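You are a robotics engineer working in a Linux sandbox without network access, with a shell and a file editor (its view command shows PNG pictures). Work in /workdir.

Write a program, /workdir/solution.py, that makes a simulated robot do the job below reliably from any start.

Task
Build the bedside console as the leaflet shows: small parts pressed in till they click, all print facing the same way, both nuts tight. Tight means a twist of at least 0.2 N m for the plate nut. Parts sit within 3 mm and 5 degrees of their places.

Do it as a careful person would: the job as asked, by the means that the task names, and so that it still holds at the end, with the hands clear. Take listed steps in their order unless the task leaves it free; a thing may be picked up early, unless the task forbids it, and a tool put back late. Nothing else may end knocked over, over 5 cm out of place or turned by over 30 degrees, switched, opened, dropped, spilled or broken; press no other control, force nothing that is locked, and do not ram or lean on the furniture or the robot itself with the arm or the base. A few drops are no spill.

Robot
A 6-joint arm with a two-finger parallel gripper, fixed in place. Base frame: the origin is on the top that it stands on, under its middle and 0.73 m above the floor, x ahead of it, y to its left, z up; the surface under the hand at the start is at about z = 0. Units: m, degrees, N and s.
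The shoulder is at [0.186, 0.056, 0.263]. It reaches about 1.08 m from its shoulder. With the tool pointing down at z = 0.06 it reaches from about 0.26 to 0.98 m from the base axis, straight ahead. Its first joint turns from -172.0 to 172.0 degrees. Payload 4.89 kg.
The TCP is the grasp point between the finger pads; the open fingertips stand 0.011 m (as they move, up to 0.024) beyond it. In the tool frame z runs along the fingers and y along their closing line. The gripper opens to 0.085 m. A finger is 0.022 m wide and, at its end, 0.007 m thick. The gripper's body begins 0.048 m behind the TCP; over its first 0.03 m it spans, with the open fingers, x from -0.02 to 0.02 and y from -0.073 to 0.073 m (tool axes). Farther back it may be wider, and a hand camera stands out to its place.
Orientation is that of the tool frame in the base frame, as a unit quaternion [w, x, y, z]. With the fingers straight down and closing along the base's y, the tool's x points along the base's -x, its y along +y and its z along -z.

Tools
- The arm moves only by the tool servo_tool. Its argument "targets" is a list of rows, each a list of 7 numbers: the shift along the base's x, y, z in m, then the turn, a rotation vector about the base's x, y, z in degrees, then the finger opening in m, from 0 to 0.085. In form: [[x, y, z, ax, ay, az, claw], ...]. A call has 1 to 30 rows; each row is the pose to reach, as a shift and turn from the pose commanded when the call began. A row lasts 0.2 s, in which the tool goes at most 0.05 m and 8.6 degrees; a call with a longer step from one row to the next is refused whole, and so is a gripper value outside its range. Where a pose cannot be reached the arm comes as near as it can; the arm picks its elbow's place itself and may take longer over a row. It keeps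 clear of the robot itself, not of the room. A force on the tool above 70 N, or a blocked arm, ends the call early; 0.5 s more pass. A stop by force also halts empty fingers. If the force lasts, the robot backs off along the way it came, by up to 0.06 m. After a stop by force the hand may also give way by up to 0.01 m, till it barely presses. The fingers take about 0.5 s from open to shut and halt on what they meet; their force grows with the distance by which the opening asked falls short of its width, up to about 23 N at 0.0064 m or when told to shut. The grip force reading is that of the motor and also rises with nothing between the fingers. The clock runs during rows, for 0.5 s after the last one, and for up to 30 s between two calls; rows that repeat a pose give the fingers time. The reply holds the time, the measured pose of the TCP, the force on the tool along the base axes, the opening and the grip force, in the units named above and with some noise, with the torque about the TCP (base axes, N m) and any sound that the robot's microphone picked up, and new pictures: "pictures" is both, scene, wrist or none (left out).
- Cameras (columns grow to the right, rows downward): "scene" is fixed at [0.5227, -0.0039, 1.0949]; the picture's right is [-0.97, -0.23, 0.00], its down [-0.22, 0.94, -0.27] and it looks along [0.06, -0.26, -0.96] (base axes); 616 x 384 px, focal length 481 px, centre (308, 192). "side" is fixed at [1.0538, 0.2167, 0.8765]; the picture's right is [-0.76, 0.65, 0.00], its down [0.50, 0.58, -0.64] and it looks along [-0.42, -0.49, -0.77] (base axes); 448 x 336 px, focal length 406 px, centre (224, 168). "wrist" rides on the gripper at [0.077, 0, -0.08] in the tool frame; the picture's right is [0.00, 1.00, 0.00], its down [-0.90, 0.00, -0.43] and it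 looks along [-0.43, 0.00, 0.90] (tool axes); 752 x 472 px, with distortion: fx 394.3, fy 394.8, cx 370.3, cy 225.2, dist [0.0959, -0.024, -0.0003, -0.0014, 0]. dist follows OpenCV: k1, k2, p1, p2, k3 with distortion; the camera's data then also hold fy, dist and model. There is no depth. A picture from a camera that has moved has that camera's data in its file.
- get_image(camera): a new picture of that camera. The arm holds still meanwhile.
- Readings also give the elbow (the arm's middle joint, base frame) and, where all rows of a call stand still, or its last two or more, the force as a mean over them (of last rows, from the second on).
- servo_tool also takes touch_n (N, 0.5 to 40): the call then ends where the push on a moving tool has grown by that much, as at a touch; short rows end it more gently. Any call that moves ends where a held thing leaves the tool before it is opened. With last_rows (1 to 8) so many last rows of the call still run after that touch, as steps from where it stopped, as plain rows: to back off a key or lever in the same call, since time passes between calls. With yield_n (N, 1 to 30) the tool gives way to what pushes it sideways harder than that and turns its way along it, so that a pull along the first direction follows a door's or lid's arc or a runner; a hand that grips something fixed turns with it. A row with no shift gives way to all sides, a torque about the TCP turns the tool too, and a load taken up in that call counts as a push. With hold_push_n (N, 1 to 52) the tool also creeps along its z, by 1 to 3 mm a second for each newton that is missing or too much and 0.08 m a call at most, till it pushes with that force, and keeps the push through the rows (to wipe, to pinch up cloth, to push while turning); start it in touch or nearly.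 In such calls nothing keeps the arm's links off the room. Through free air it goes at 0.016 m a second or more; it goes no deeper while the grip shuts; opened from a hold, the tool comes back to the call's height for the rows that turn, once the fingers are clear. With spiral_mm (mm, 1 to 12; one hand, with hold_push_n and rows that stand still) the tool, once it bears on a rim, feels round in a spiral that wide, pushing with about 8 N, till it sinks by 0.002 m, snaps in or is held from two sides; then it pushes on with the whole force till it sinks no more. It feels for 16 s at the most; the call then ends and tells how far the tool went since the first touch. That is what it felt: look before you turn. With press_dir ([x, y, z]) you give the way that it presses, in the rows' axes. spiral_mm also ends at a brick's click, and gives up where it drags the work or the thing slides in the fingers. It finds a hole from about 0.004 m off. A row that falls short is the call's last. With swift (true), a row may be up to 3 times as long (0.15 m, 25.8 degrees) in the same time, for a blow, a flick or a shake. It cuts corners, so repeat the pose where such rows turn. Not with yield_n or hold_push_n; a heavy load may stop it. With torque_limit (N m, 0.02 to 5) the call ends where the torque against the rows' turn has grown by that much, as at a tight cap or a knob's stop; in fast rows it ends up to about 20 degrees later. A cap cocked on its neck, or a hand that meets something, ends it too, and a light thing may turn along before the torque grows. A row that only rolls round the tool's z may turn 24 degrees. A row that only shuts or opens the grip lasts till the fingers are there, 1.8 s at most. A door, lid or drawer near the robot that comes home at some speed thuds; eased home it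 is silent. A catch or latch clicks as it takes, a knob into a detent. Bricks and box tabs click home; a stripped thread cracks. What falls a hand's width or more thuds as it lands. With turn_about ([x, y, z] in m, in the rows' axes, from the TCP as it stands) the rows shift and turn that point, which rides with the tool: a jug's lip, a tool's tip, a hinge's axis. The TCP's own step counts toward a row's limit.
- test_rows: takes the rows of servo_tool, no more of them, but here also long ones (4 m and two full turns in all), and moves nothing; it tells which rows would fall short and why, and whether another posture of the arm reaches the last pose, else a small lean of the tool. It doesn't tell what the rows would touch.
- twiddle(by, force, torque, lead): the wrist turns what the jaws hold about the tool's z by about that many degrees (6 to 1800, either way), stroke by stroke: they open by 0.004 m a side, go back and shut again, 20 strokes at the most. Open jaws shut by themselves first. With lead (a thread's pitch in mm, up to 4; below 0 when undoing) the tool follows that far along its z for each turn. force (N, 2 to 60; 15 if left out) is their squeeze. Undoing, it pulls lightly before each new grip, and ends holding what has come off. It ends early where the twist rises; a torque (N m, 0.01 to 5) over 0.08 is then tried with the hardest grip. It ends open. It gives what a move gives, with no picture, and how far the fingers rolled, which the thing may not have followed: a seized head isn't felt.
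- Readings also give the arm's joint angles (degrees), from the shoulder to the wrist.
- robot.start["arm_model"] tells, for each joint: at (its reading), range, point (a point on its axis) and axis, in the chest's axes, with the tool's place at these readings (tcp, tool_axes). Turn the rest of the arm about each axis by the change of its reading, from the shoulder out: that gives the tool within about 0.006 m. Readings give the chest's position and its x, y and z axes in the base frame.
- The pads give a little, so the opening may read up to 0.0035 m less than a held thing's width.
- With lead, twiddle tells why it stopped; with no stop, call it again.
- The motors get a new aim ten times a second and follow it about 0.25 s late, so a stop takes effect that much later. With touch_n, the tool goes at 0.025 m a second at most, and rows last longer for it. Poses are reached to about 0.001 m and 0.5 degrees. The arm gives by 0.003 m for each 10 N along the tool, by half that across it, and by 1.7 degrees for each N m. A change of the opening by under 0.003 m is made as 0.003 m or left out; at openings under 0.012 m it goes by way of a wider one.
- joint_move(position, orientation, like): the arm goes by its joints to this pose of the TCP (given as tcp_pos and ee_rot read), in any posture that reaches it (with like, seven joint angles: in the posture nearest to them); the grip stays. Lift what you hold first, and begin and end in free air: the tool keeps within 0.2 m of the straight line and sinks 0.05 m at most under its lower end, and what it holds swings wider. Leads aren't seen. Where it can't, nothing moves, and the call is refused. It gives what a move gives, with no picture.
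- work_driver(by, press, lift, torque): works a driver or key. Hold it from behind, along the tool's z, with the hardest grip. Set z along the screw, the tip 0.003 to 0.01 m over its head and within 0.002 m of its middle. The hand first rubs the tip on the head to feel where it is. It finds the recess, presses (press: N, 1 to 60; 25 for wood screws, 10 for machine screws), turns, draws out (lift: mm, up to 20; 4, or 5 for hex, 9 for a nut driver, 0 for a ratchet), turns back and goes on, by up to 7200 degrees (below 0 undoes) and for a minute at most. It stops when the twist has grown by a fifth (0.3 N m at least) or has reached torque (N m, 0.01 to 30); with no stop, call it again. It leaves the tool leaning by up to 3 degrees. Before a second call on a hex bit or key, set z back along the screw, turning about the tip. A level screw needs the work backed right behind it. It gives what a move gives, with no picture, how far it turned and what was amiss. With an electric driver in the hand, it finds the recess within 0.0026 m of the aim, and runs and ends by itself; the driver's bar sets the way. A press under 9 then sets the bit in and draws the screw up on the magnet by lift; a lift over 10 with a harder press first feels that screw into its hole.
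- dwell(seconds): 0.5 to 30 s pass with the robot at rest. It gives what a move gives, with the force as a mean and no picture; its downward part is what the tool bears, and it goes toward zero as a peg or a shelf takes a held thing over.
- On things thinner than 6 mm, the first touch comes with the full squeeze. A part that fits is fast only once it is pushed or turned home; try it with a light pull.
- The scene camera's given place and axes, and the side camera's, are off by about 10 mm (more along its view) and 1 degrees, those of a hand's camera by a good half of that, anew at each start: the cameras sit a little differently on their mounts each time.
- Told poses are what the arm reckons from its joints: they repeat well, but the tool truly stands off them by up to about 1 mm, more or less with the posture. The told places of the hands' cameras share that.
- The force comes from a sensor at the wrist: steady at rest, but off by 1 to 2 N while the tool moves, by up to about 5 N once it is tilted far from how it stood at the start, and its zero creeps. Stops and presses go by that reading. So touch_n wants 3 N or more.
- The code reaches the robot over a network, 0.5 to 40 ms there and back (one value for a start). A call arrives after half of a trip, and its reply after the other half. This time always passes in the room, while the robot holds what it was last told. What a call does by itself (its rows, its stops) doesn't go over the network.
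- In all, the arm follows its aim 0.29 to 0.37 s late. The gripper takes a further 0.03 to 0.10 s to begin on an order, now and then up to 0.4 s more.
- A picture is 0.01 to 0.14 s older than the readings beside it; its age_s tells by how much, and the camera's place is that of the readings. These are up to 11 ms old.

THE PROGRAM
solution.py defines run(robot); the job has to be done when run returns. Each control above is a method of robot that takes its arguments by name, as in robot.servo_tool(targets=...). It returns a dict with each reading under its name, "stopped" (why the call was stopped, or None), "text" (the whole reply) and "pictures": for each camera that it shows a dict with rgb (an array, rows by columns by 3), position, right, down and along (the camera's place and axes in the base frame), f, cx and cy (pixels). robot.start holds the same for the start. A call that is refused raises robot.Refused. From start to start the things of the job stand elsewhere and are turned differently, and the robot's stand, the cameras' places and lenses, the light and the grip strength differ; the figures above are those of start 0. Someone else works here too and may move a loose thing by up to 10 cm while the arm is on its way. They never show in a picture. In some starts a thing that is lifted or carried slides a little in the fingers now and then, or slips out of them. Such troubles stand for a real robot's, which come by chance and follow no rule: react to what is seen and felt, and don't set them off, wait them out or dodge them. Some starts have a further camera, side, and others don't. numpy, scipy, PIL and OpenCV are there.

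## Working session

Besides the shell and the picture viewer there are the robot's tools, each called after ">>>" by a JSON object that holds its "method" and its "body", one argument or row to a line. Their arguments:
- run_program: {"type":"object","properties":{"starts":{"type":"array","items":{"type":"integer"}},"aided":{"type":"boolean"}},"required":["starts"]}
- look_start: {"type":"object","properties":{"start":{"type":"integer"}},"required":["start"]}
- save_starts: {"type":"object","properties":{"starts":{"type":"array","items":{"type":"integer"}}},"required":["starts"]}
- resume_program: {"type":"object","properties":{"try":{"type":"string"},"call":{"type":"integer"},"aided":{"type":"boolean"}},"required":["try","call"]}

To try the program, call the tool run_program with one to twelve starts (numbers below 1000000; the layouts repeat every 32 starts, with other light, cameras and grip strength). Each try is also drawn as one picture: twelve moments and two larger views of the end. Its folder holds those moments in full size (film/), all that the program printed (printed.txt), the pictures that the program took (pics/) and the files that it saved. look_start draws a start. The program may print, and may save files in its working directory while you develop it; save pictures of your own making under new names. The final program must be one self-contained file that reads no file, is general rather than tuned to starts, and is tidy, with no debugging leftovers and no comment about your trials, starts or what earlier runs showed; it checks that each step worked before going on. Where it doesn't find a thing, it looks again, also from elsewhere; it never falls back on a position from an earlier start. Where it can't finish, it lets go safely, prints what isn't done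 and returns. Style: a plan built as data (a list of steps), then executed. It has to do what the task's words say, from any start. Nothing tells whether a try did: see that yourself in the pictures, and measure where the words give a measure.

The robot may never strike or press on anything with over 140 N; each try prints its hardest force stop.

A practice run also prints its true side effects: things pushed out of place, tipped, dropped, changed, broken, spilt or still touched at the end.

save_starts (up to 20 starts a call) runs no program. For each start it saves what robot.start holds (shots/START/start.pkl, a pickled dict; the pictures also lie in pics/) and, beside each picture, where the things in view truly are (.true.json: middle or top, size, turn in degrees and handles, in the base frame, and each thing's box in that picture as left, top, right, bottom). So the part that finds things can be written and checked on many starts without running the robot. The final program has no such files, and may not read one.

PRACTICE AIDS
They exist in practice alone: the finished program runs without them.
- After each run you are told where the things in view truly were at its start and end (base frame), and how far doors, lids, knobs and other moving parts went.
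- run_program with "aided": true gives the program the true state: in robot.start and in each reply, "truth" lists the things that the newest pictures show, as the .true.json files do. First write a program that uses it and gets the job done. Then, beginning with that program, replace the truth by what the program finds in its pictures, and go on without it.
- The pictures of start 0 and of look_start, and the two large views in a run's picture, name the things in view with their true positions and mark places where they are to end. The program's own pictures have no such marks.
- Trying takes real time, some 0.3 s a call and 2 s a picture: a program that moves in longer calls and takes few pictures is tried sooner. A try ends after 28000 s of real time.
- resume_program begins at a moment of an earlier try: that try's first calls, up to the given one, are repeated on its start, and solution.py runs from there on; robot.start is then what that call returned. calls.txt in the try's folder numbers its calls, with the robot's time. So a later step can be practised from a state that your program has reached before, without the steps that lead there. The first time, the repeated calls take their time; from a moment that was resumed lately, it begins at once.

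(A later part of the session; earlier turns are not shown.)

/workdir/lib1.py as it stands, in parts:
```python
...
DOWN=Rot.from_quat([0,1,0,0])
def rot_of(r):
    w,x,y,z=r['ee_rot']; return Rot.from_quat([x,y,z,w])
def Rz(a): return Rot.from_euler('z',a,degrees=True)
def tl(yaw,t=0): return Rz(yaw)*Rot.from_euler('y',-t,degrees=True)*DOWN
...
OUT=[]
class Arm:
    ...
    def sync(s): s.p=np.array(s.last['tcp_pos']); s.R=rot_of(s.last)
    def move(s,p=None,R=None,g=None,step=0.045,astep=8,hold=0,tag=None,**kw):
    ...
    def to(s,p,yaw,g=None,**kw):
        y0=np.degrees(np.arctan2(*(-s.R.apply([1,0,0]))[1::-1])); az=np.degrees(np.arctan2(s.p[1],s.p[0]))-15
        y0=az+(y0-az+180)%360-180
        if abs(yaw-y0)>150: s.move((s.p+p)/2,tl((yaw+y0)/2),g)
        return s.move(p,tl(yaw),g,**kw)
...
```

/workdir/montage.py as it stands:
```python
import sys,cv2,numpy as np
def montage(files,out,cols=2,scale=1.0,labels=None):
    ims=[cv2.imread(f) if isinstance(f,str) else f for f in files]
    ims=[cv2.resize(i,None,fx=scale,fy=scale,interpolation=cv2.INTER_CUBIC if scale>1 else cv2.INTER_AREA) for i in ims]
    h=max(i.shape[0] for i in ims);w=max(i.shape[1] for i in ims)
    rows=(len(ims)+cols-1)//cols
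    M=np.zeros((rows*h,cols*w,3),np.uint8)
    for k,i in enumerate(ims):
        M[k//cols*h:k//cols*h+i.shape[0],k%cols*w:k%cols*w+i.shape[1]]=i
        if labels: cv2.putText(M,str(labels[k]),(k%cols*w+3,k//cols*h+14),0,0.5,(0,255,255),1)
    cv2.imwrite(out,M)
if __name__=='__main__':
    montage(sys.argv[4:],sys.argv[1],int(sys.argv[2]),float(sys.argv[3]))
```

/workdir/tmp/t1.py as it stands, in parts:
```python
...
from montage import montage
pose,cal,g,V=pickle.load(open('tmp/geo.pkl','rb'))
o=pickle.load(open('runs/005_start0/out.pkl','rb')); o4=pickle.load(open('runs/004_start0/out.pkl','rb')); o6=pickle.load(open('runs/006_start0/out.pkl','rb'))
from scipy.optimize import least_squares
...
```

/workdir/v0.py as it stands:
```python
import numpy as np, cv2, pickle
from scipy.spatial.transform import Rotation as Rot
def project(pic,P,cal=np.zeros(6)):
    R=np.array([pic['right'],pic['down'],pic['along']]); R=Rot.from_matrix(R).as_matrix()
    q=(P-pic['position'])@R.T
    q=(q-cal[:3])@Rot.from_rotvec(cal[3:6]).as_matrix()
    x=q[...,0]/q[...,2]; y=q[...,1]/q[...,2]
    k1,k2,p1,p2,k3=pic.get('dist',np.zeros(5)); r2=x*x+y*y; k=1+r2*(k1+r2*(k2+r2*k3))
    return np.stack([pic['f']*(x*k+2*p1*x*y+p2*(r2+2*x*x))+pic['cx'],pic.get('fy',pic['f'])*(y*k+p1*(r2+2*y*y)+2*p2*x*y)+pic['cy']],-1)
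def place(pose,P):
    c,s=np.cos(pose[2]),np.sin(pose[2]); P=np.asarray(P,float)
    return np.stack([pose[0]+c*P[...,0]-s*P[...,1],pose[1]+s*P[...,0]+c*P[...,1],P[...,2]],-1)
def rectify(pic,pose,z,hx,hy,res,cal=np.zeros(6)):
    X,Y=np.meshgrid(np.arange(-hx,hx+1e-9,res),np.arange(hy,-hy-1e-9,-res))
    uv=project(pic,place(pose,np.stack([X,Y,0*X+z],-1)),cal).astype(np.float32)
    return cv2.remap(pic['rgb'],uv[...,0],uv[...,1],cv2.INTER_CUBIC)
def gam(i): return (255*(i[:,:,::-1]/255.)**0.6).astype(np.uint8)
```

View /workdir/tmp/m1.png

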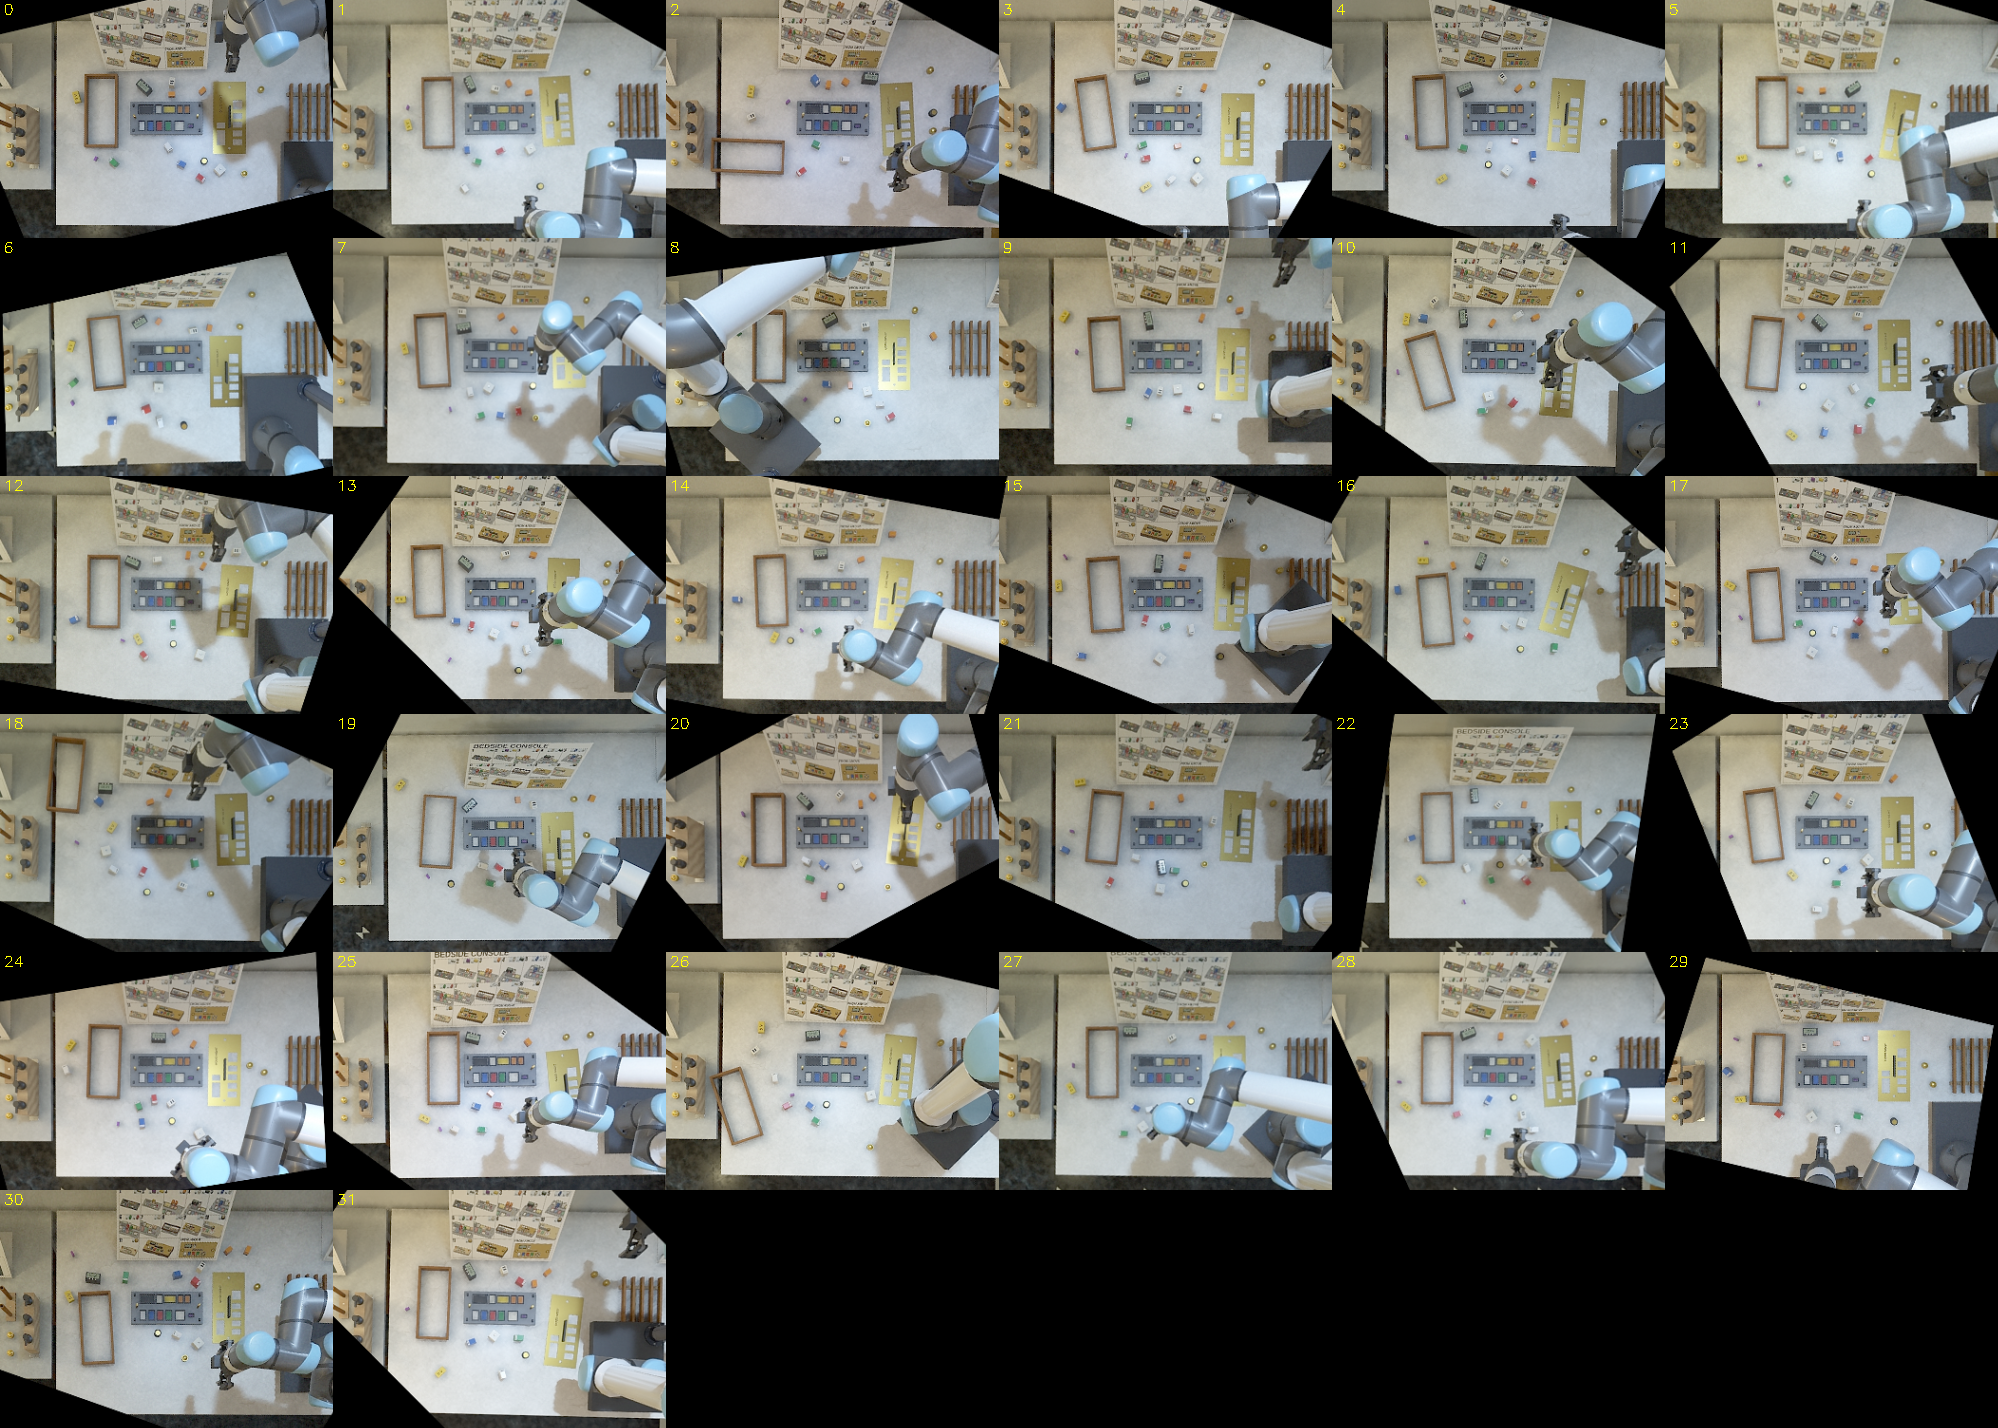

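```bash
cd /workdir; cat > tmp/t3.py <<'E'
import sys,json,time; sys.path.insert(0,'/workdir')
from v0 import *
poses=pickle.load(open('tmp/chposes.pkl','rb'))
img=np.full((900,1300,3),255,np.uint8); col={'relay':(0,120,255),'fuse':(200,0,150),'block':(0,200,200),'clock':(0,0,0),'charg':(150,150,150),'plate':(0,150,200),'teak ':(30,60,120),'face ':(100,220,240),'red s':(0,0,255),'green':(0,180,0),'blue ':(255,0,0)}
def poly(t):
    w,d=t['size'][:2]; return place([*t['centre'][:2],np.radians(t['yaw'])],[[-w/2,-d/2,0],[w/2,-d/2,0],[w/2,d/2,0],[-w/2,d/2,0]])[:,:2]
def gap(a,b):
    f=lambda a,b:min(-cv2.pointPolygonTest((b*1e4).astype(np.float32),tuple(p*1e4),True)/1e4 for p in a); return min(f(a,b),f(b,a))
for i in range(32):
    T={}
    for c in ('scene','side','wrist'):
        for t in json.load(open(f'shots/{i}/pics/000_{c}.true.json'))['things']: T[(t['name'],tuple(t['centre']))]=t
    T=list(T.values()); p=poses[i]; c,s=np.cos(p[2]),np.sin(p[2]); loc=lambda P:(P-p[:2])@np.array([[c,-s],[s,c]])
    G=sorted((round(gap(poly(a),poly(b))*1e3),a['name'],b['name']) for k,a in enumerate(T) for b in T[:k])
    far=sorted(((round(np.hypot(t['centre'][0]-0.06,t['centre'][1]),3).item(),t['name']) for t in T),reverse=True)
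    print(i,G[:2],[f for f in far if f[0]>0.92 or f[0]<0.26])
    for t in T:
        q=loc(poly(t)); cv2.polylines(img,[np.c_[650+q[:,0]*1000,500-q[:,1]*1000].astype(np.int32)],True,col.get(t['name'][:5],(120,120,0)))
    q=loc(np.array([0.06,0])); cv2.circle(img,(int(650+q[0]*1000),int(500-q[1]*1000)),5,(0,0,0),-1)
cv2.rectangle(img,(500,432),(800,568),(0,0,0),2); cv2.line(img,(400,292),(817,292),(0,0,0),2)
cv2.imwrite('tmp/m1.png',img)
E
python3 tmp/t3.py
```

```text
0 [(18, 'block battery', 'teak surround'), (19, 'charging module', 'relay')] [(1.005, 'block battery'), (0.241, 'plate nut')]
1 [(25, 'green switch', 'blue switch'), (34, 'relay', 'face plate')] [(1.004, 'fuse'), (0.979, 'block battery')]
2 [(16, 'dimmer module', 'face plate'), (19, 'clock module', 'face plate')] [(0.942, 'block battery'), (0.222, 'plate nut')]
3 [(30, 'dimmer cap', 'dimmer module'), (30, 'green switch', 'red switch')] [(1.042, 'blue switch')]
4 [(32, 'plate nut', 'relay'), (33, 'fuse', 'teak surround')] [(0.957, 'fuse')]
5 [(23, 'red switch', 'face plate'), (28, 'blue switch', 'charging module')] [(0.923, 'block battery')]
6 [(19, 'relay', 'face plate'), (21, 'plate nut', 'face plate')] [(0.257, 'face plate')]
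7 [(28, 'block battery', 'teak surround'), (30, 'charging module', 'clock module')] [(0.934, 'block battery')]
8 [(23, 'plate nut', 'face plate'), (30, 'dimmer module', 'face plate')] [(0.174, 'fuse')]
9 [(21, 'blue switch', 'charging module'), (33, 'plate nut', 'relay')] [(0.989, 'block battery')]
10 [(26, 'green switch', 'dimmer module'), (35, 'white switch', 'relay')] [(1.039, 'block battery'), (0.989, 'fuse'), (0.979, 'blue switch'), (0.975, 'charging module')]
11 [(27, 'charging module', 'relay'), (29, 'clock module', 'relay')] [(0.979, 'teak surround'), (0.952, 'fuse')]
12 [(18, 'clock module', 'teak surround'), (18, 'plate nut', 'relay')] []
13 [(25, 'blue switch', 'teak surround'), (30, 'block battery', 'teak surround')] [(0.993, 'block battery')]
14 [(19, 'block battery', 'teak surround'), (33, 'dimmer cap', 'block battery')] [(0.988, 'blue switch')]
15 [(33, 'relay', 'relay'), (51, 'plate nut', 'face plate')] [(0.231, 'face plate'), (0.2, 'dimmer cap')]
16 [(23, 'relay', 'teak surround'), (23, 'white switch', 'dimmer module')] [(1.052, 'blue switch'), (1.023, 'fuse'), (1.0, 'block battery')]
17 [(17, 'charging module', 'clock module'), (31, 'dimmer cap', 'green switch')] [(1.032, 'block battery'), (0.949, 'fuse')]
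18 [(19, 'blue switch', 'clock module'), (41, 'white switch', 'dimmer module')] [(1.027, 'teak surround')]
19 [(22, 'clock module', 'teak surround'), (26, 'fuse', 'teak surround')] [(1.044, 'block battery')]
20 [(20, 'block battery', 'teak surround'), (29, 'fuse', 'teak surround')] [(1.018, 'fuse'), (0.975, 'block battery')]
21 [(16, 'green switch', 'clock module'), (30, 'dimmer cap', 'green switch')] [(1.049, 'block battery'), (0.996, 'blue switch'), (0.99, 'fuse')]
22 [(23, 'blue switch', 'teak surround'), (29, 'plate nut', 'face plate')] []
23 [(28, 'charging module', 'relay'), (31, 'green switch', 'blue switch')] [(1.008, 'fuse')]
24 [(18, 'plate nut', 'face plate'), (24, 'clock module', 'relay')] [(0.939, 'block battery')]
25 [(22, 'clock module', 'teak surround'), (23, 'red switch', 'relay')] []
26 [(18, 'dimmer module', 'face plate'), (21, 'red switch', 'fuse')] [(0.232, 'face plate')]
27 [(20, 'blue switch', 'white switch'), (21, 'clock module', 'teak surround')] []
28 [(20, 'dimmer module', 'face plate'), (26, 'clock module', 'teak surround')] [(0.927, 'fuse'), (0.246, 'plate nut')]
29 [(17, 'red switch', 'teak surround'), (18, 'block battery', 'teak surround')] [(1.004, 'fuse'), (0.978, 'blue switch'), (0.259, 'dimmer cap')]
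30 [(18, 'block battery', 'teak surround'), (31, 'plate nut', 'face plate')] [(1.039, 'fuse'), (0.988, 'block battery')]
31 [(28, 'red switch', 'relay'), (29, 'plate nut', 'plate nut')] [(0.254, 'face plate')]
```

View /workdir/tmp/m1.png

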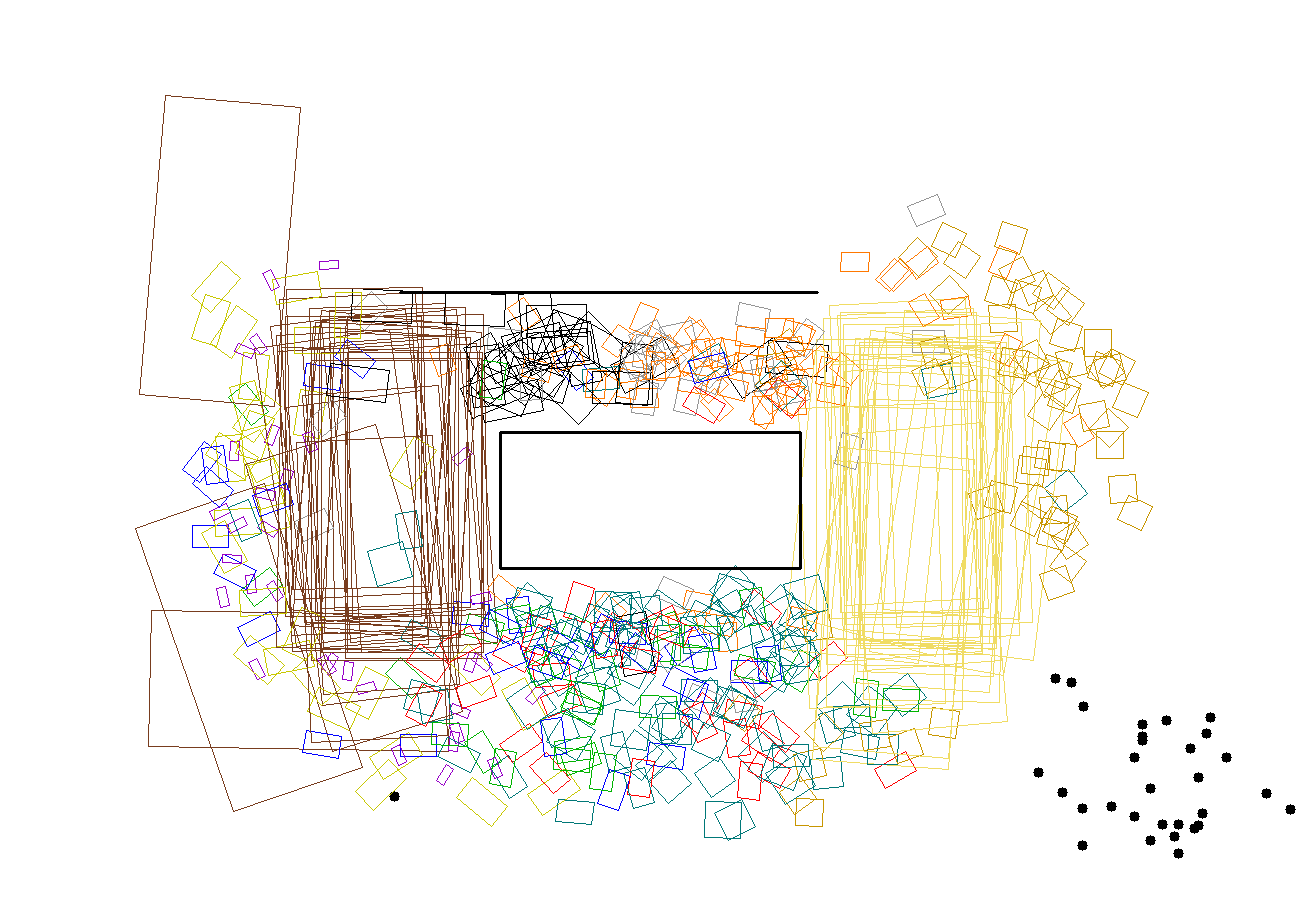

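```bash
cd /workdir; cat > body.py <<'E'
import time
def run(robot):
    a=Arm(robot); t0=time.time()
    cam=robot.start['pictures']['side']
    c=np.array([0.86,-0.02,0.40])
    a.to(np.array([0.7,-0.1,0.36]),-40)
    for yaw,g in ((-40,0.085),(50,0.085),(50,0.036),(-130,0.036)):
        a.to(np.array([0.80,-0.08,0.36]),yaw,g,hold=2); t1=time.time()
        for c in ('side','scene'):
            r=robot.get_image(camera=c); r['tag']=c; OUT.append(r); 
        print('pics',time.time()-t1,r['text'][:300],list(r))
    for yaw in (0,-90):
        a.move([0.6,-0.2,0.55],tl(yaw,0),0.036)
        a.move([0.6,-0.2,0.68],tl(yaw,0)if 0 else Rz(-90)*Rot.from_euler('y',-75,degrees=True)*Rz(yaw)*DOWN,0.036,hold=2)
        r=robot.get_image(camera='scene'); r['tag']='scene'; OUT.append(r)
    a.move([0.6,-0.2,0.5],tl(0)); a.sync()
    rng=np.random.default_rng(0)
    for k in range(5):
        p=np.array([0.6,-0.25,0.1])+rng.uniform(-1,1,3)*[0.15,0.08,0.02]; R=tl(rng.uniform(-60,60)); t1=time.time(); c0=a.last['clock']
        a.move(p,R); print('move',time.time()-t1,a.last['clock']-c0)
        for j in range(4):
            e=np.array(a.last['tcp_pos'])-p; er=(rot_of(a.last)*R.inv()).as_rotvec(degrees=True); print(k,j,(e*1e3).round(1),er.round(2),round(a.last['clock']-c0,1))
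            if j==0: a.move()
            elif j<3: a.sync(); a.move(p,R,hold=1)
    print(robot.test_rows(targets=[[0.6,0,0,0,0,0,0.05]]))
    print(time.time()-t0,a.last['clock'])
    pickle.dump(OUT,open('out.pkl','wb'))
E
cat lib1.py body.py > solution.py
```

```text
(no output)
```

>>> {"method": "run_program", "body": {
  "starts": [0]
}}

```text
start 0: the program ran to its end; ended at 63 s after 42 calls; force stops 0; side effects: none; picture: runs/007_start0/film.png
truly, at the start (base frame, m): teak surround middle [0.869, -0.359, 0.013], turned -90.0 degrees; face plate middle [0.338, -0.335, 0.012], turned -90.0 degrees; block battery middle [0.974, -0.419, 0.009], turned -74.0 degrees; relay middle [0.451, -0.442, 0.012], turned -49.0 degrees; relay middle [0.578, -0.427, 0.012], turned 91.0 degrees; fuse middle [0.892, -0.162, 0.012], turned -121.0 degrees; clock module middle [0.691, -0.455, 0.018], turned -42.0 degrees; charging module middle [0.577, -0.473, 0.018], turned -7.0 degrees; dimmer module middle [0.38, -0.118, 0.022], turned 133.0 degrees; white switch middle [0.59, -0.209, 0.019], turned -146.0 degrees; blue switch middle [0.538, -0.141, 0.019], turned 63.0 degrees; red switch middle [0.459, -0.083, 0.019], turned -126.0 degrees; green switch middle [0.816, -0.147, 0.019], turned 47.0 degrees; dimmer cap middle [0.444, -0.153, 0.009], turned 151.0 degrees; plate nut middle [0.278, -0.102, 0.01], turned 81.0 degrees; plate nut middle [0.21, -0.449, 0.01], turned -39.0 degrees
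truly, at the end (base frame, m): teak surround middle [0.869, -0.359, 0.013], turned -90.0 degrees; face plate middle [0.338, -0.335, 0.012], turned -90.0 degrees; block battery middle [0.974, -0.419, 0.009], turned -74.0 degrees; fuse middle [0.892, -0.162, 0.012], turned -121.0 degrees; clock module middle [0.691, -0.455, 0.018], turned -42.0 degrees; charging module middle [0.577, -0.473, 0.018], turned -7.0 degrees; dimmer module middle [0.38, -0.118, 0.022], turned 133.0 degrees; white switch middle [0.59, -0.209, 0.019], turned -146.0 degrees; blue switch middle [0.538, -0.141, 0.019], turned 63.0 degrees; red switch middle [0.459, -0.083, 0.019], turned -126.0 degrees; green switch middle [0.816, -0.147, 0.019], turned 47.0 degrees; dimmer cap middle [0.444, -0.153, 0.009], turned 151.0 degrees; plate nut middle [0.278, -0.102, 0.01], turned 81.0 degrees; plate nut middle [0.21, -0.449, 0.01], turned -39.0 degrees; console chassis middle [0.6, -0.33, 0.028], turned -180.0 degrees; leaflet middle [0.645, -0.628, 0.133], turned -179.0 degrees
pics 1.1350669860839844 taken ['stopped', 'text', 'taken', 'pictures', 'tag']
pics 1.0100343227386475 taken ['stopped', 'text', 'taken', 'pictures', 'tag']
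pics 1.0610673427581787 taken ['stopped', 'text', 'taken', 'pictures', 'tag']
pics 1.555562973022461 taken ['stopped', 'text', 'taken', 'pictures', 'tag']
move 1.5968167781829834 2.799999999999997
0 0 [ 0.2 -0.3  0.2] [0.21 0.14 0.22] 2.8
0 1 [ 0.  -0.3 -0.7] [ 0.26 -0.01  0.22] 3.7
0 2 [-0.1 -0.5  0.5] [ 0.26 -0.01 -0.29] 4.8
0 3 [-0.3  0.6  0.2] [-0.31 -0.09  0.22] 5.9
move 1.3317248821258545 2.8999999999999986
1 0 [-0.2 -0.  -0.3] [-0.36 -0.44 -0.13] 2.9
1 1 [-0.2 -0.  -0.3] [-0.28 -0.3  -0.25] 3.8
1 2 [ 0.7  0.7 -0.3] [ 0.17 -0.2   0.23] 5.0
1 3 [-0.2  0.3  0.5] [0.06 0.25 0.23] 6.1
move 1.4652941226959229 2.8999999999999986
2 0 [-0.5  0.3  0.5] [ 0.2  -0.11  0.08] 2.9
2 1 [-0.4  0.3  0.5] [ 0.26 -0.01  0.18] 3.8
2 2 [-0.2 -0.7 -0.4] [ 0.26 -0.01  0.18] 4.9
2 3 [0.3 0.2 0.3] [-0.21 -0.14 -0.33] 6.0
move 0.8506064414978027 1.5
3 0 [0.3 0.2 0.1] [-0.11  0.04 -0.23] 1.5
3 1 [0.1 0.4 0.2] [-0.33 -0.25 -0.09] 2.5
3 2 [0.2 0.3 0.2] [ 0.01  0.36 -0.09] 3.6
3 3 [ 0.3 -0.5  0. ] [ 0.18 -0.18 -0.09] 4.7
move 1.028074026107788 1.5
4 0 [-0.4 -0.5  0.2] [ 0.11 -0.01 -0.13] 1.5
4 1 [-0.5 -0.5  0.1] [ 0.23 -0.02 -0.24] 2.4
4 2 [ 0.6 -0.1 -0.1] [-0.36 -0.2   0.33] 3.5
4 3 [ 0.2  0.6 -0.1] [ 0.23 -0.02 -0.24] 4.7
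{'stopped': None, 'text': 'would fall short: row 1 (row 1: joint 3 at its end (1 is at the shoulder); short by 0.358 m and 0.0 degrees; no clear posture reaches the last pose from here)', 'would fall short': 'row 1 (row 1: joint 3 at its end (1 is at the shoulder); short by 0.358 m and 0.0 degrees; no clear posture reaches the last pose from here)', 'pictures': {}}
45.84182286262512 63.5
```

```bash
cd /workdir; cat runs/007_start0/printed.txt | cut -c1-700; python3 - <<'E'
from v0 import *
from montage import montage
o=pickle.load(open('runs/007_start0/out.pkl','rb')); ims=[]
for r in o:
    p=r['pictures'][r['tag']]; u=project(p,np.array(r['tcp_pos'])+Rot.from_quat(np.roll(r['ee_rot'],-1)).apply([0,0,-0.07])).astype(int); im=cv2.copyMakeBorder(gam(p['rgb']),150,150,150,150,0)
    h=80 if len(ims)<8 else 140
    ims.append(cv2.resize(im[u[1]+150-h:u[1]+150+h,u[0]+150-h:u[0]+150+h],(480,480),interpolation=cv2.INTER_CUBIC))
montage(ims,'tmp/m1.png',4)
E
```

```text
pics 1.1350669860839844 taken ['stopped', 'text', 'taken', 'pictures', 'tag']
pics 1.0100343227386475 taken ['stopped', 'text', 'taken', 'pictures', 'tag']
pics 1.0610673427581787 taken ['stopped', 'text', 'taken', 'pictures', 'tag']
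pics 1.555562973022461 taken ['stopped', 'text', 'taken', 'pictures', 'tag']
move 1.5968167781829834 2.799999999999997
0 0 [ 0.2 -0.3  0.2] [0.21 0.14 0.22] 2.8
0 1 [ 0.  -0.3 -0.7] [ 0.26 -0.01  0.22] 3.7
0 2 [-0.1 -0.5  0.5] [ 0.26 -0.01 -0.29] 4.8
0 3 [-0.3  0.6  0.2] [-0.31 -0.09  0.22] 5.9
move 1.3317248821258545 2.8999999999999986
1 0 [-0.2 -0.  -0.3] [-0.36 -0.44 -0.13] 2.9
1 1 [-0.2 -0.  -0.3] [-0.28 -0.3  -0.25] 3.8
1 2 [ 0.7  0.7 -0.3] [ 0.17 -0.2   0.23] 5.0
1 3 [-0.2  0.3  0.5] [0.06 0.25 0.23] 6.1
move 1.4652941226959229 2.8999999999999986
2 0 [-0.5  0.3  0.5] [ 0.2  -0.11  0.08] 2.9
2 1 [-0.4  0.3  0.5] [ 0.26 -0.01  0.18] 3.8
2 2 [-0.2 -0.7 -0.4] [ 0.26 -0.01  0.18] 4.9
2 3 [0.3 0.2 0.3] [-0.21 -0.14 -0.33] 6.0
move 0.8506064414978027 1.5
3 0 [0.3 0.2 0.1] [-0.11  0.04 -0.23] 1.5
3 1 [0.1 0.4 0.2] [-0.33 -0.25 -0.09] 2.5
3 2 [0.2 0.3 0.2] [ 0.01  0.36 -0.09] 3.6
3 3 [ 0.3 -0.5  0. ] [ 0.18 -0.18 -0.09] 4.7
move 1.028074026107788 1.5
4 0 [-0.4 -0.5  0.2] [ 0.11 -0.01 -0.13] 1.5
4 1 [-0.5 -0.5  0.1] [ 0.23 -0.02 -0.24] 2.4
4 2 [ 0.6 -0.1 -0.1] [-0.36 -0.2   0.33] 3.5
4 3 [ 0.2  0.6 -0.1] [ 0.23 -0.02 -0.24] 4.7
{'stopped': None, 'text': 'would fall short: row 1 (row 1: joint 3 at its end (1 is at the shoulder); short by 0.358 m and 0.0 degrees; no clear posture reaches the last pose from here)', 'would fall short': 'row 1 (row 1: joint 3 at its end (1 is at the shoulder); short by 0.358 m and 0.0 degrees; no clear posture reaches the last pose from here)', 'pictures': {}}
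45.84182286262512 63.5Traceback (most recent call last):
  File "<stdin>", line 5, in <module>
KeyError: 'tcp_pos'
```

View /workdir/tmp/m1.png

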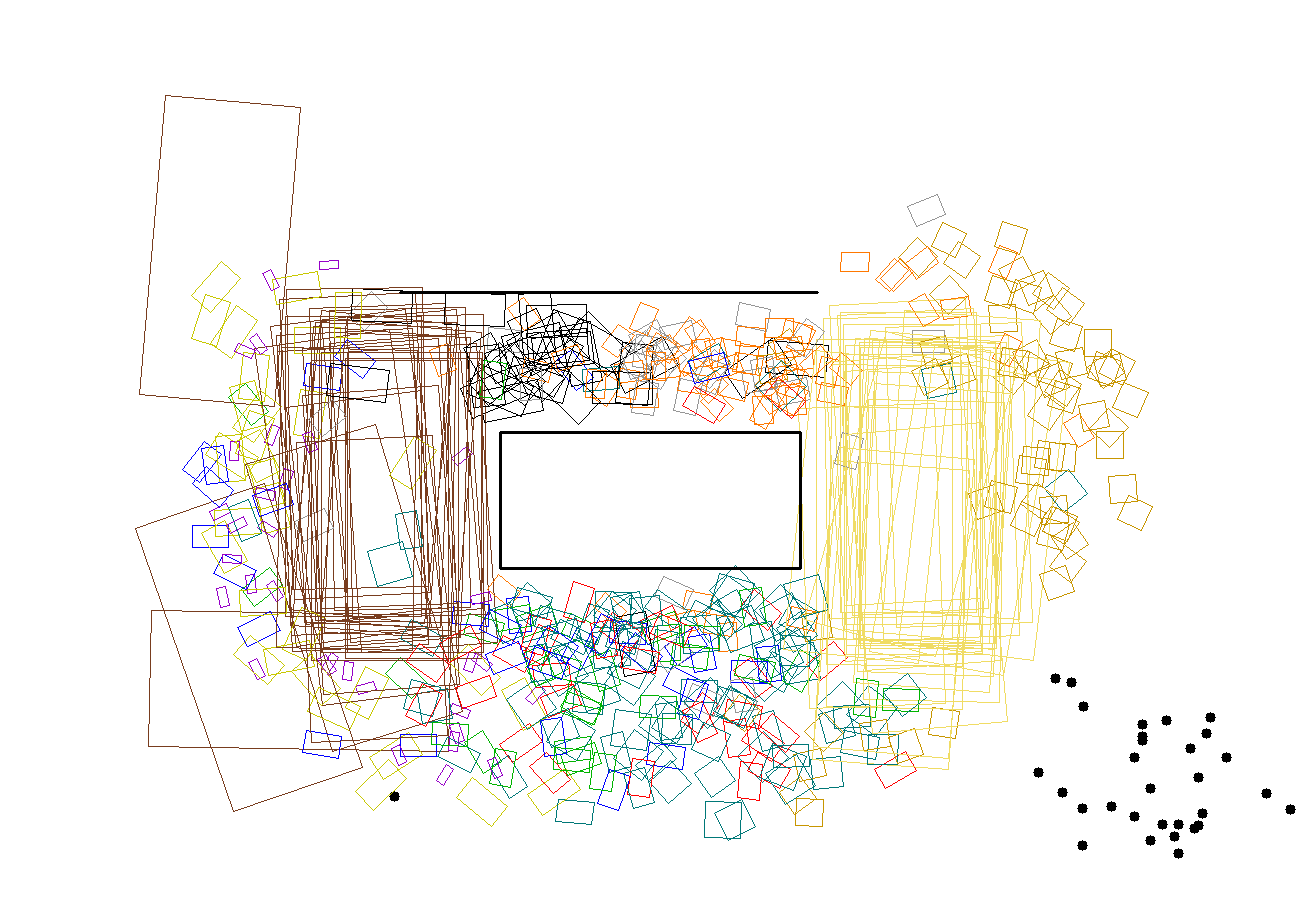

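```bash
cd /workdir; python3 - <<'E'
from v0 import *
from montage import montage
o=pickle.load(open('runs/007_start0/out.pkl','rb')); ims=[]
for k,r in enumerate(o):
    p=r['pictures'][r['tag']]; u=project(p,np.array([0.8,-0.08,0.43]) if k<8 else np.array([0.6,-0.14,0.7])).astype(int); im=cv2.copyMakeBorder(gam(p['rgb']),150,150,150,150,0)
    h=90 if len(ims)<8 else 140
    if k<8 and k%2: continue
    ims.append(cv2.resize(im[u[1]+150-h:u[1]+150+h,u[0]+150-h:u[0]+150+h],(600,600),interpolation=cv2.INTER_CUBIC))
montage(ims,'tmp/m1.png',3)
E
```

```text
(no output)
```

View /workdir/tmp/m1.png

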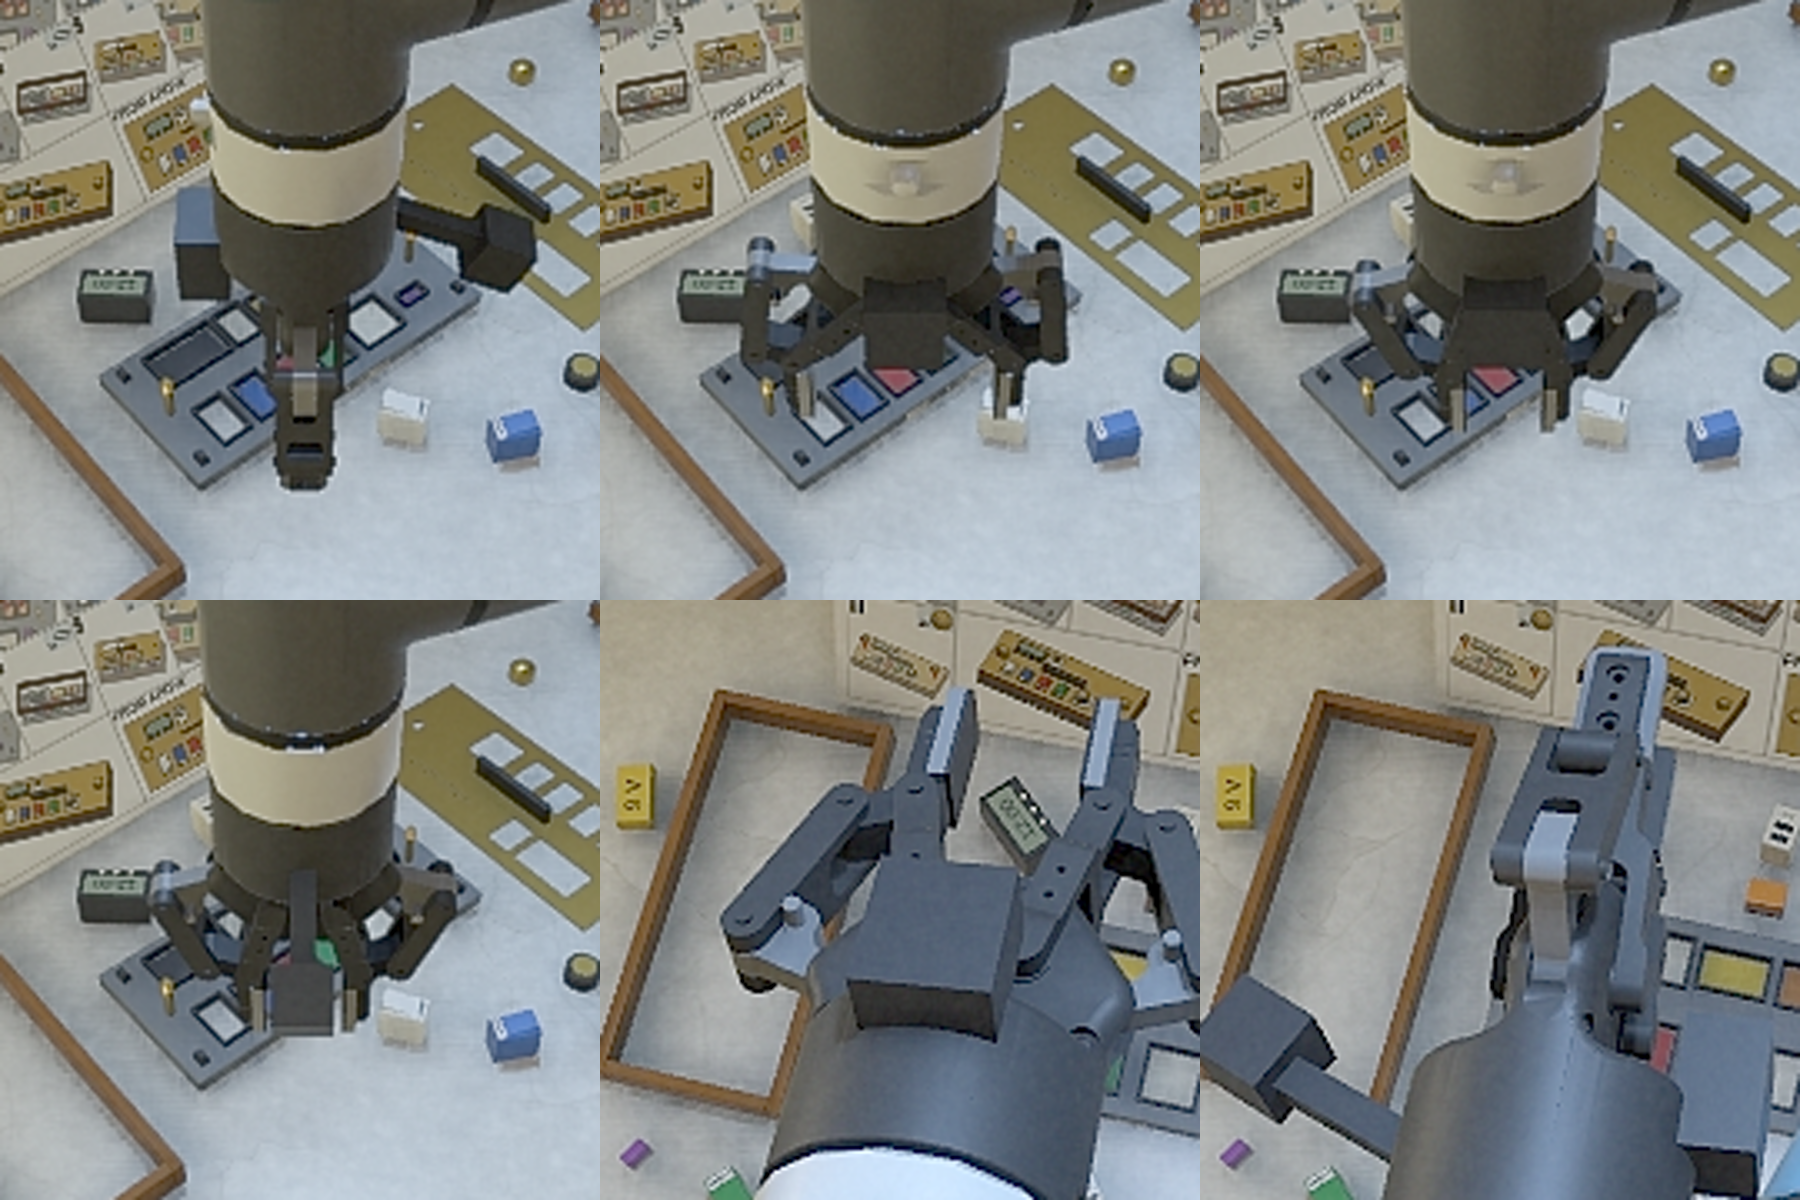

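```bash
cd /workdir; python3 - <<'E'
import json,glob,pickle,numpy as np
for i in range(32):
    T={}
    for f in glob.glob(f'shots/{i}/pics/*.true.json'):
        for t in json.load(open(f))['things']:
            if t['name'] in('leaflet','console chassis') or 'handles' in t: T[t['name']]=t
    if T: print(i,[(n,t['centre'],t['size'],t['yaw']) for n,t in T.items()])
names=set()
for f in glob.glob('shots/*/pics/*.true.json'):
    for t in json.load(open(f))['things']: names.add((t['name'],tuple(t)))
print(names)
o=pickle.load(open('runs/005_start0/out.pkl','rb'))
for r in o[-3:]: print([t for t in r['truth'] if t['name'] in('leaflet','console chassis')], len(r['truth']))
E
```

```text
{('teak surround', ('name', 'centre', 'size', 'yaw', 'tilt', 'foot_top_z')), ('blue switch', ('name', 'centre', 'size', 'yaw', 'tilt', 'foot_top_z', 'box')), ('red switch', ('name', 'centre', 'size', 'yaw', 'tilt', 'foot_top_z')), ('dimmer cap', ('name', 'centre', 'size', 'yaw', 'tilt', 'foot_top_z', 'box')), ('dimmer module', ('name', 'centre', 'size', 'yaw', 'tilt', 'foot_top_z')), ('charging module', ('name', 'centre', 'size', 'yaw', 'tilt', 'foot_top_z', 'box')), ('white switch', ('name', 'centre', 'size', 'yaw', 'tilt', 'foot_top_z')), ('fuse', ('name', 'centre', 'size', 'yaw', 'tilt', 'foot_top_z', 'box')), ('clock module', ('name', 'centre', 'size', 'yaw', 'tilt', 'foot_top_z', 'box')), ('block battery', ('name', 'centre', 'size', 'yaw', 'tilt', 'foot_top_z', 'box')), ('green switch', ('name', 'centre', 'size', 'yaw', 'tilt', 'foot_top_z')), ('relay', ('name', 'centre', 'size', 'yaw', 'tilt', 'foot_top_z', 'box')), ('plate nut', ('name', 'centre', 'size', 'yaw', 'tilt', 'foot_top_z')), ('teak surround', ('name', 'centre', 'size', 'yaw', 'tilt', 'foot_top_z', 'box')), ('face plate',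 ('name', 'centre', 'size', 'yaw', 'tilt', 'foot_top_z')), ('red switch', ('name', 'centre', 'size', 'yaw', 'tilt', 'foot_top_z', 'box')), ('dimmer module', ('name', 'centre', 'size', 'yaw', 'tilt', 'foot_top_z', 'box')), ('blue switch', ('name', 'centre', 'size', 'yaw', 'tilt', 'foot_top_z')), ('white switch', ('name', 'centre', 'size', 'yaw', 'tilt', 'foot_top_z', 'box')), ('dimmer cap', ('name', 'centre', 'size', 'yaw', 'tilt', 'foot_top_z')), ('charging module', ('name', 'centre', 'size', 'yaw', 'tilt', 'foot_top_z')), ('green switch', ('name', 'centre', 'size', 'yaw', 'tilt', 'foot_top_z', 'box')), ('plate nut', ('name', 'centre', 'size', 'yaw', 'tilt', 'foot_top_z', 'box')), ('clock module', ('name', 'centre', 'size', 'yaw', 'tilt', 'foot_top_z')), ('fuse', ('name', 'centre', 'size', 'yaw', 'tilt', 'foot_top_z')), ('block battery', ('name', 'centre', 'size', 'yaw', 'tilt', 'foot_top_z')), ('face plate', ('name', 'centre', 'size', 'yaw', 'tilt', 'foot_top_z', 'box')), ('relay', ('name', 'centre', 'size', 'yaw', 'tilt', 'foot_top_z'))}
[] 16
[] 16
[] 16
```

```bash
cd /workdir; cat > tmp/t4.py <<'E'
import sys,json,time; sys.path.insert(0,'/workdir')
from v0 import *
from montage import montage
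pose,cal,g,V=pickle.load(open('tmp/geo.pkl','rb'))
o=pickle.load(open('runs/005_start0/out.pkl','rb')); o4=pickle.load(open('runs/004_start0/out.pkl','rb'))
T={}
for t in o[0]['truth']: T.setdefault(t['name'],t)
def tp(n): t=T[n]; return [t['centre'][0]+0.001,t['centre'][1],np.radians(t['yaw'])]
def grid(im,hx,hy,res):
    im=gam(im).copy()
    for v in range(-60,61,5):
        x=round((v*1e-3+hx)/res); y=round((hy-v*1e-3)/res); L=12 if v%10==0 else 5
        cv2.line(im,(x,0),(x,L),(0,255,255)); cv2.line(im,(0,y),(L,y),(0,255,255))
        if v%10==0: cv2.putText(im,str(v),(x-8,24),0,0.35,(0,255,255)); cv2.putText(im,str(v),(14,y+3),0,0.35,(0,255,255))
    return im
def side(r,n,ax,sg,off):
    A,Z=np.meshgrid(np.arange(-0.035,0.03501,0.0002),np.arange(0.055,-0.01501,-0.0002)); P=np.zeros(A.shape+(3,)); P[...,1-ax]=A;P[...,2]=Z;P[...,ax]=sg*off
    p=r['pictures']['wrist']; uv=project(p,place(tp(n),P),cal).astype(np.float32); return grid(cv2.remap(p['rgb'],uv[...,0],uv[...,1],cv2.INTER_CUBIC),0.035,0.055,0.0002)
def top(r,n,z): return grid(rectify(r['pictures']['wrist'],tp(n),z,0.035,0.035,0.0002,cal),0.035,0.035,0.0002)
def auto(r,n):
    p=tp(n); e=r['pictures']['wrist']['position'][:2]-p[:2]; c,s=np.cos(p[2]),np.sin(p[2]); e=np.array([c*e[0]+s*e[1],-s*e[0]+c*e[1]]); ax=int(np.argmax(np.abs(e))); print(n,ax,np.sign(e[ax])); return side(r,n,ax,np.sign(e[ax]),T[n]['size'][ax]/2)
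ims=[top(o[29],'block battery',0.018),top(o4[7],'clock module',0.035),top(o4[6],'charging module',0.036),top(o[14],'red switch',0.035),top(o[18],'white switch',0.035),
top(o[10],'dimmer module',0.032),top(o[12],'dimmer cap',0.017),top(o[24],'plate nut',0.014),top(o[22],'fuse',0.023),top(o4[5],'relay',0.024),
auto(o4[7],'clock module'),auto(o4[6],'charging module'),auto(o[17],'blue switch'),auto(o[4],'white switch'),auto(o[11],'dimmer module'),auto(o[23],'fuse'),auto(o4[5],'relay'),auto(o[13],'dimmer cap'),auto(o[25],'plate nut'),auto(o[21],'green switch')]
montage(ims,'tmp/m1.png',5,1.1)
im=gam(rectify(o4[13]['pictures']['wrist'],tp('face plate'),0.003,0.16,0.075,0.0002,cal)).copy()
for v in range(-150,151,10):
    x=round((v*1e-3+0.16)/0.0002); y=round((0.075-v*1e-3)/0.0002); cv2.line(im,(x,0),(x,12),(0,0,255)); cv2.line(im,(0,y),(12,y),(0,0,255)); cv2.putText(im,str(v),(x-8,24),0,0.35,(0,0,255)); cv2.putText(im,str(v),(14,y+3),0,0.35,(0,0,255))
cv2.imwrite('tmp/m2.png',im)
E
python3 tmp/t4.py
```

```text
clock module 1 1.0
charging module 1 1.0
blue switch 1 1.0
white switch 0 1.0
dimmer module 0 1.0
fuse 1 -1.0
relay 1 1.0
dimmer cap 0 1.0
plate nut 0 1.0
green switch 1 1.0
```

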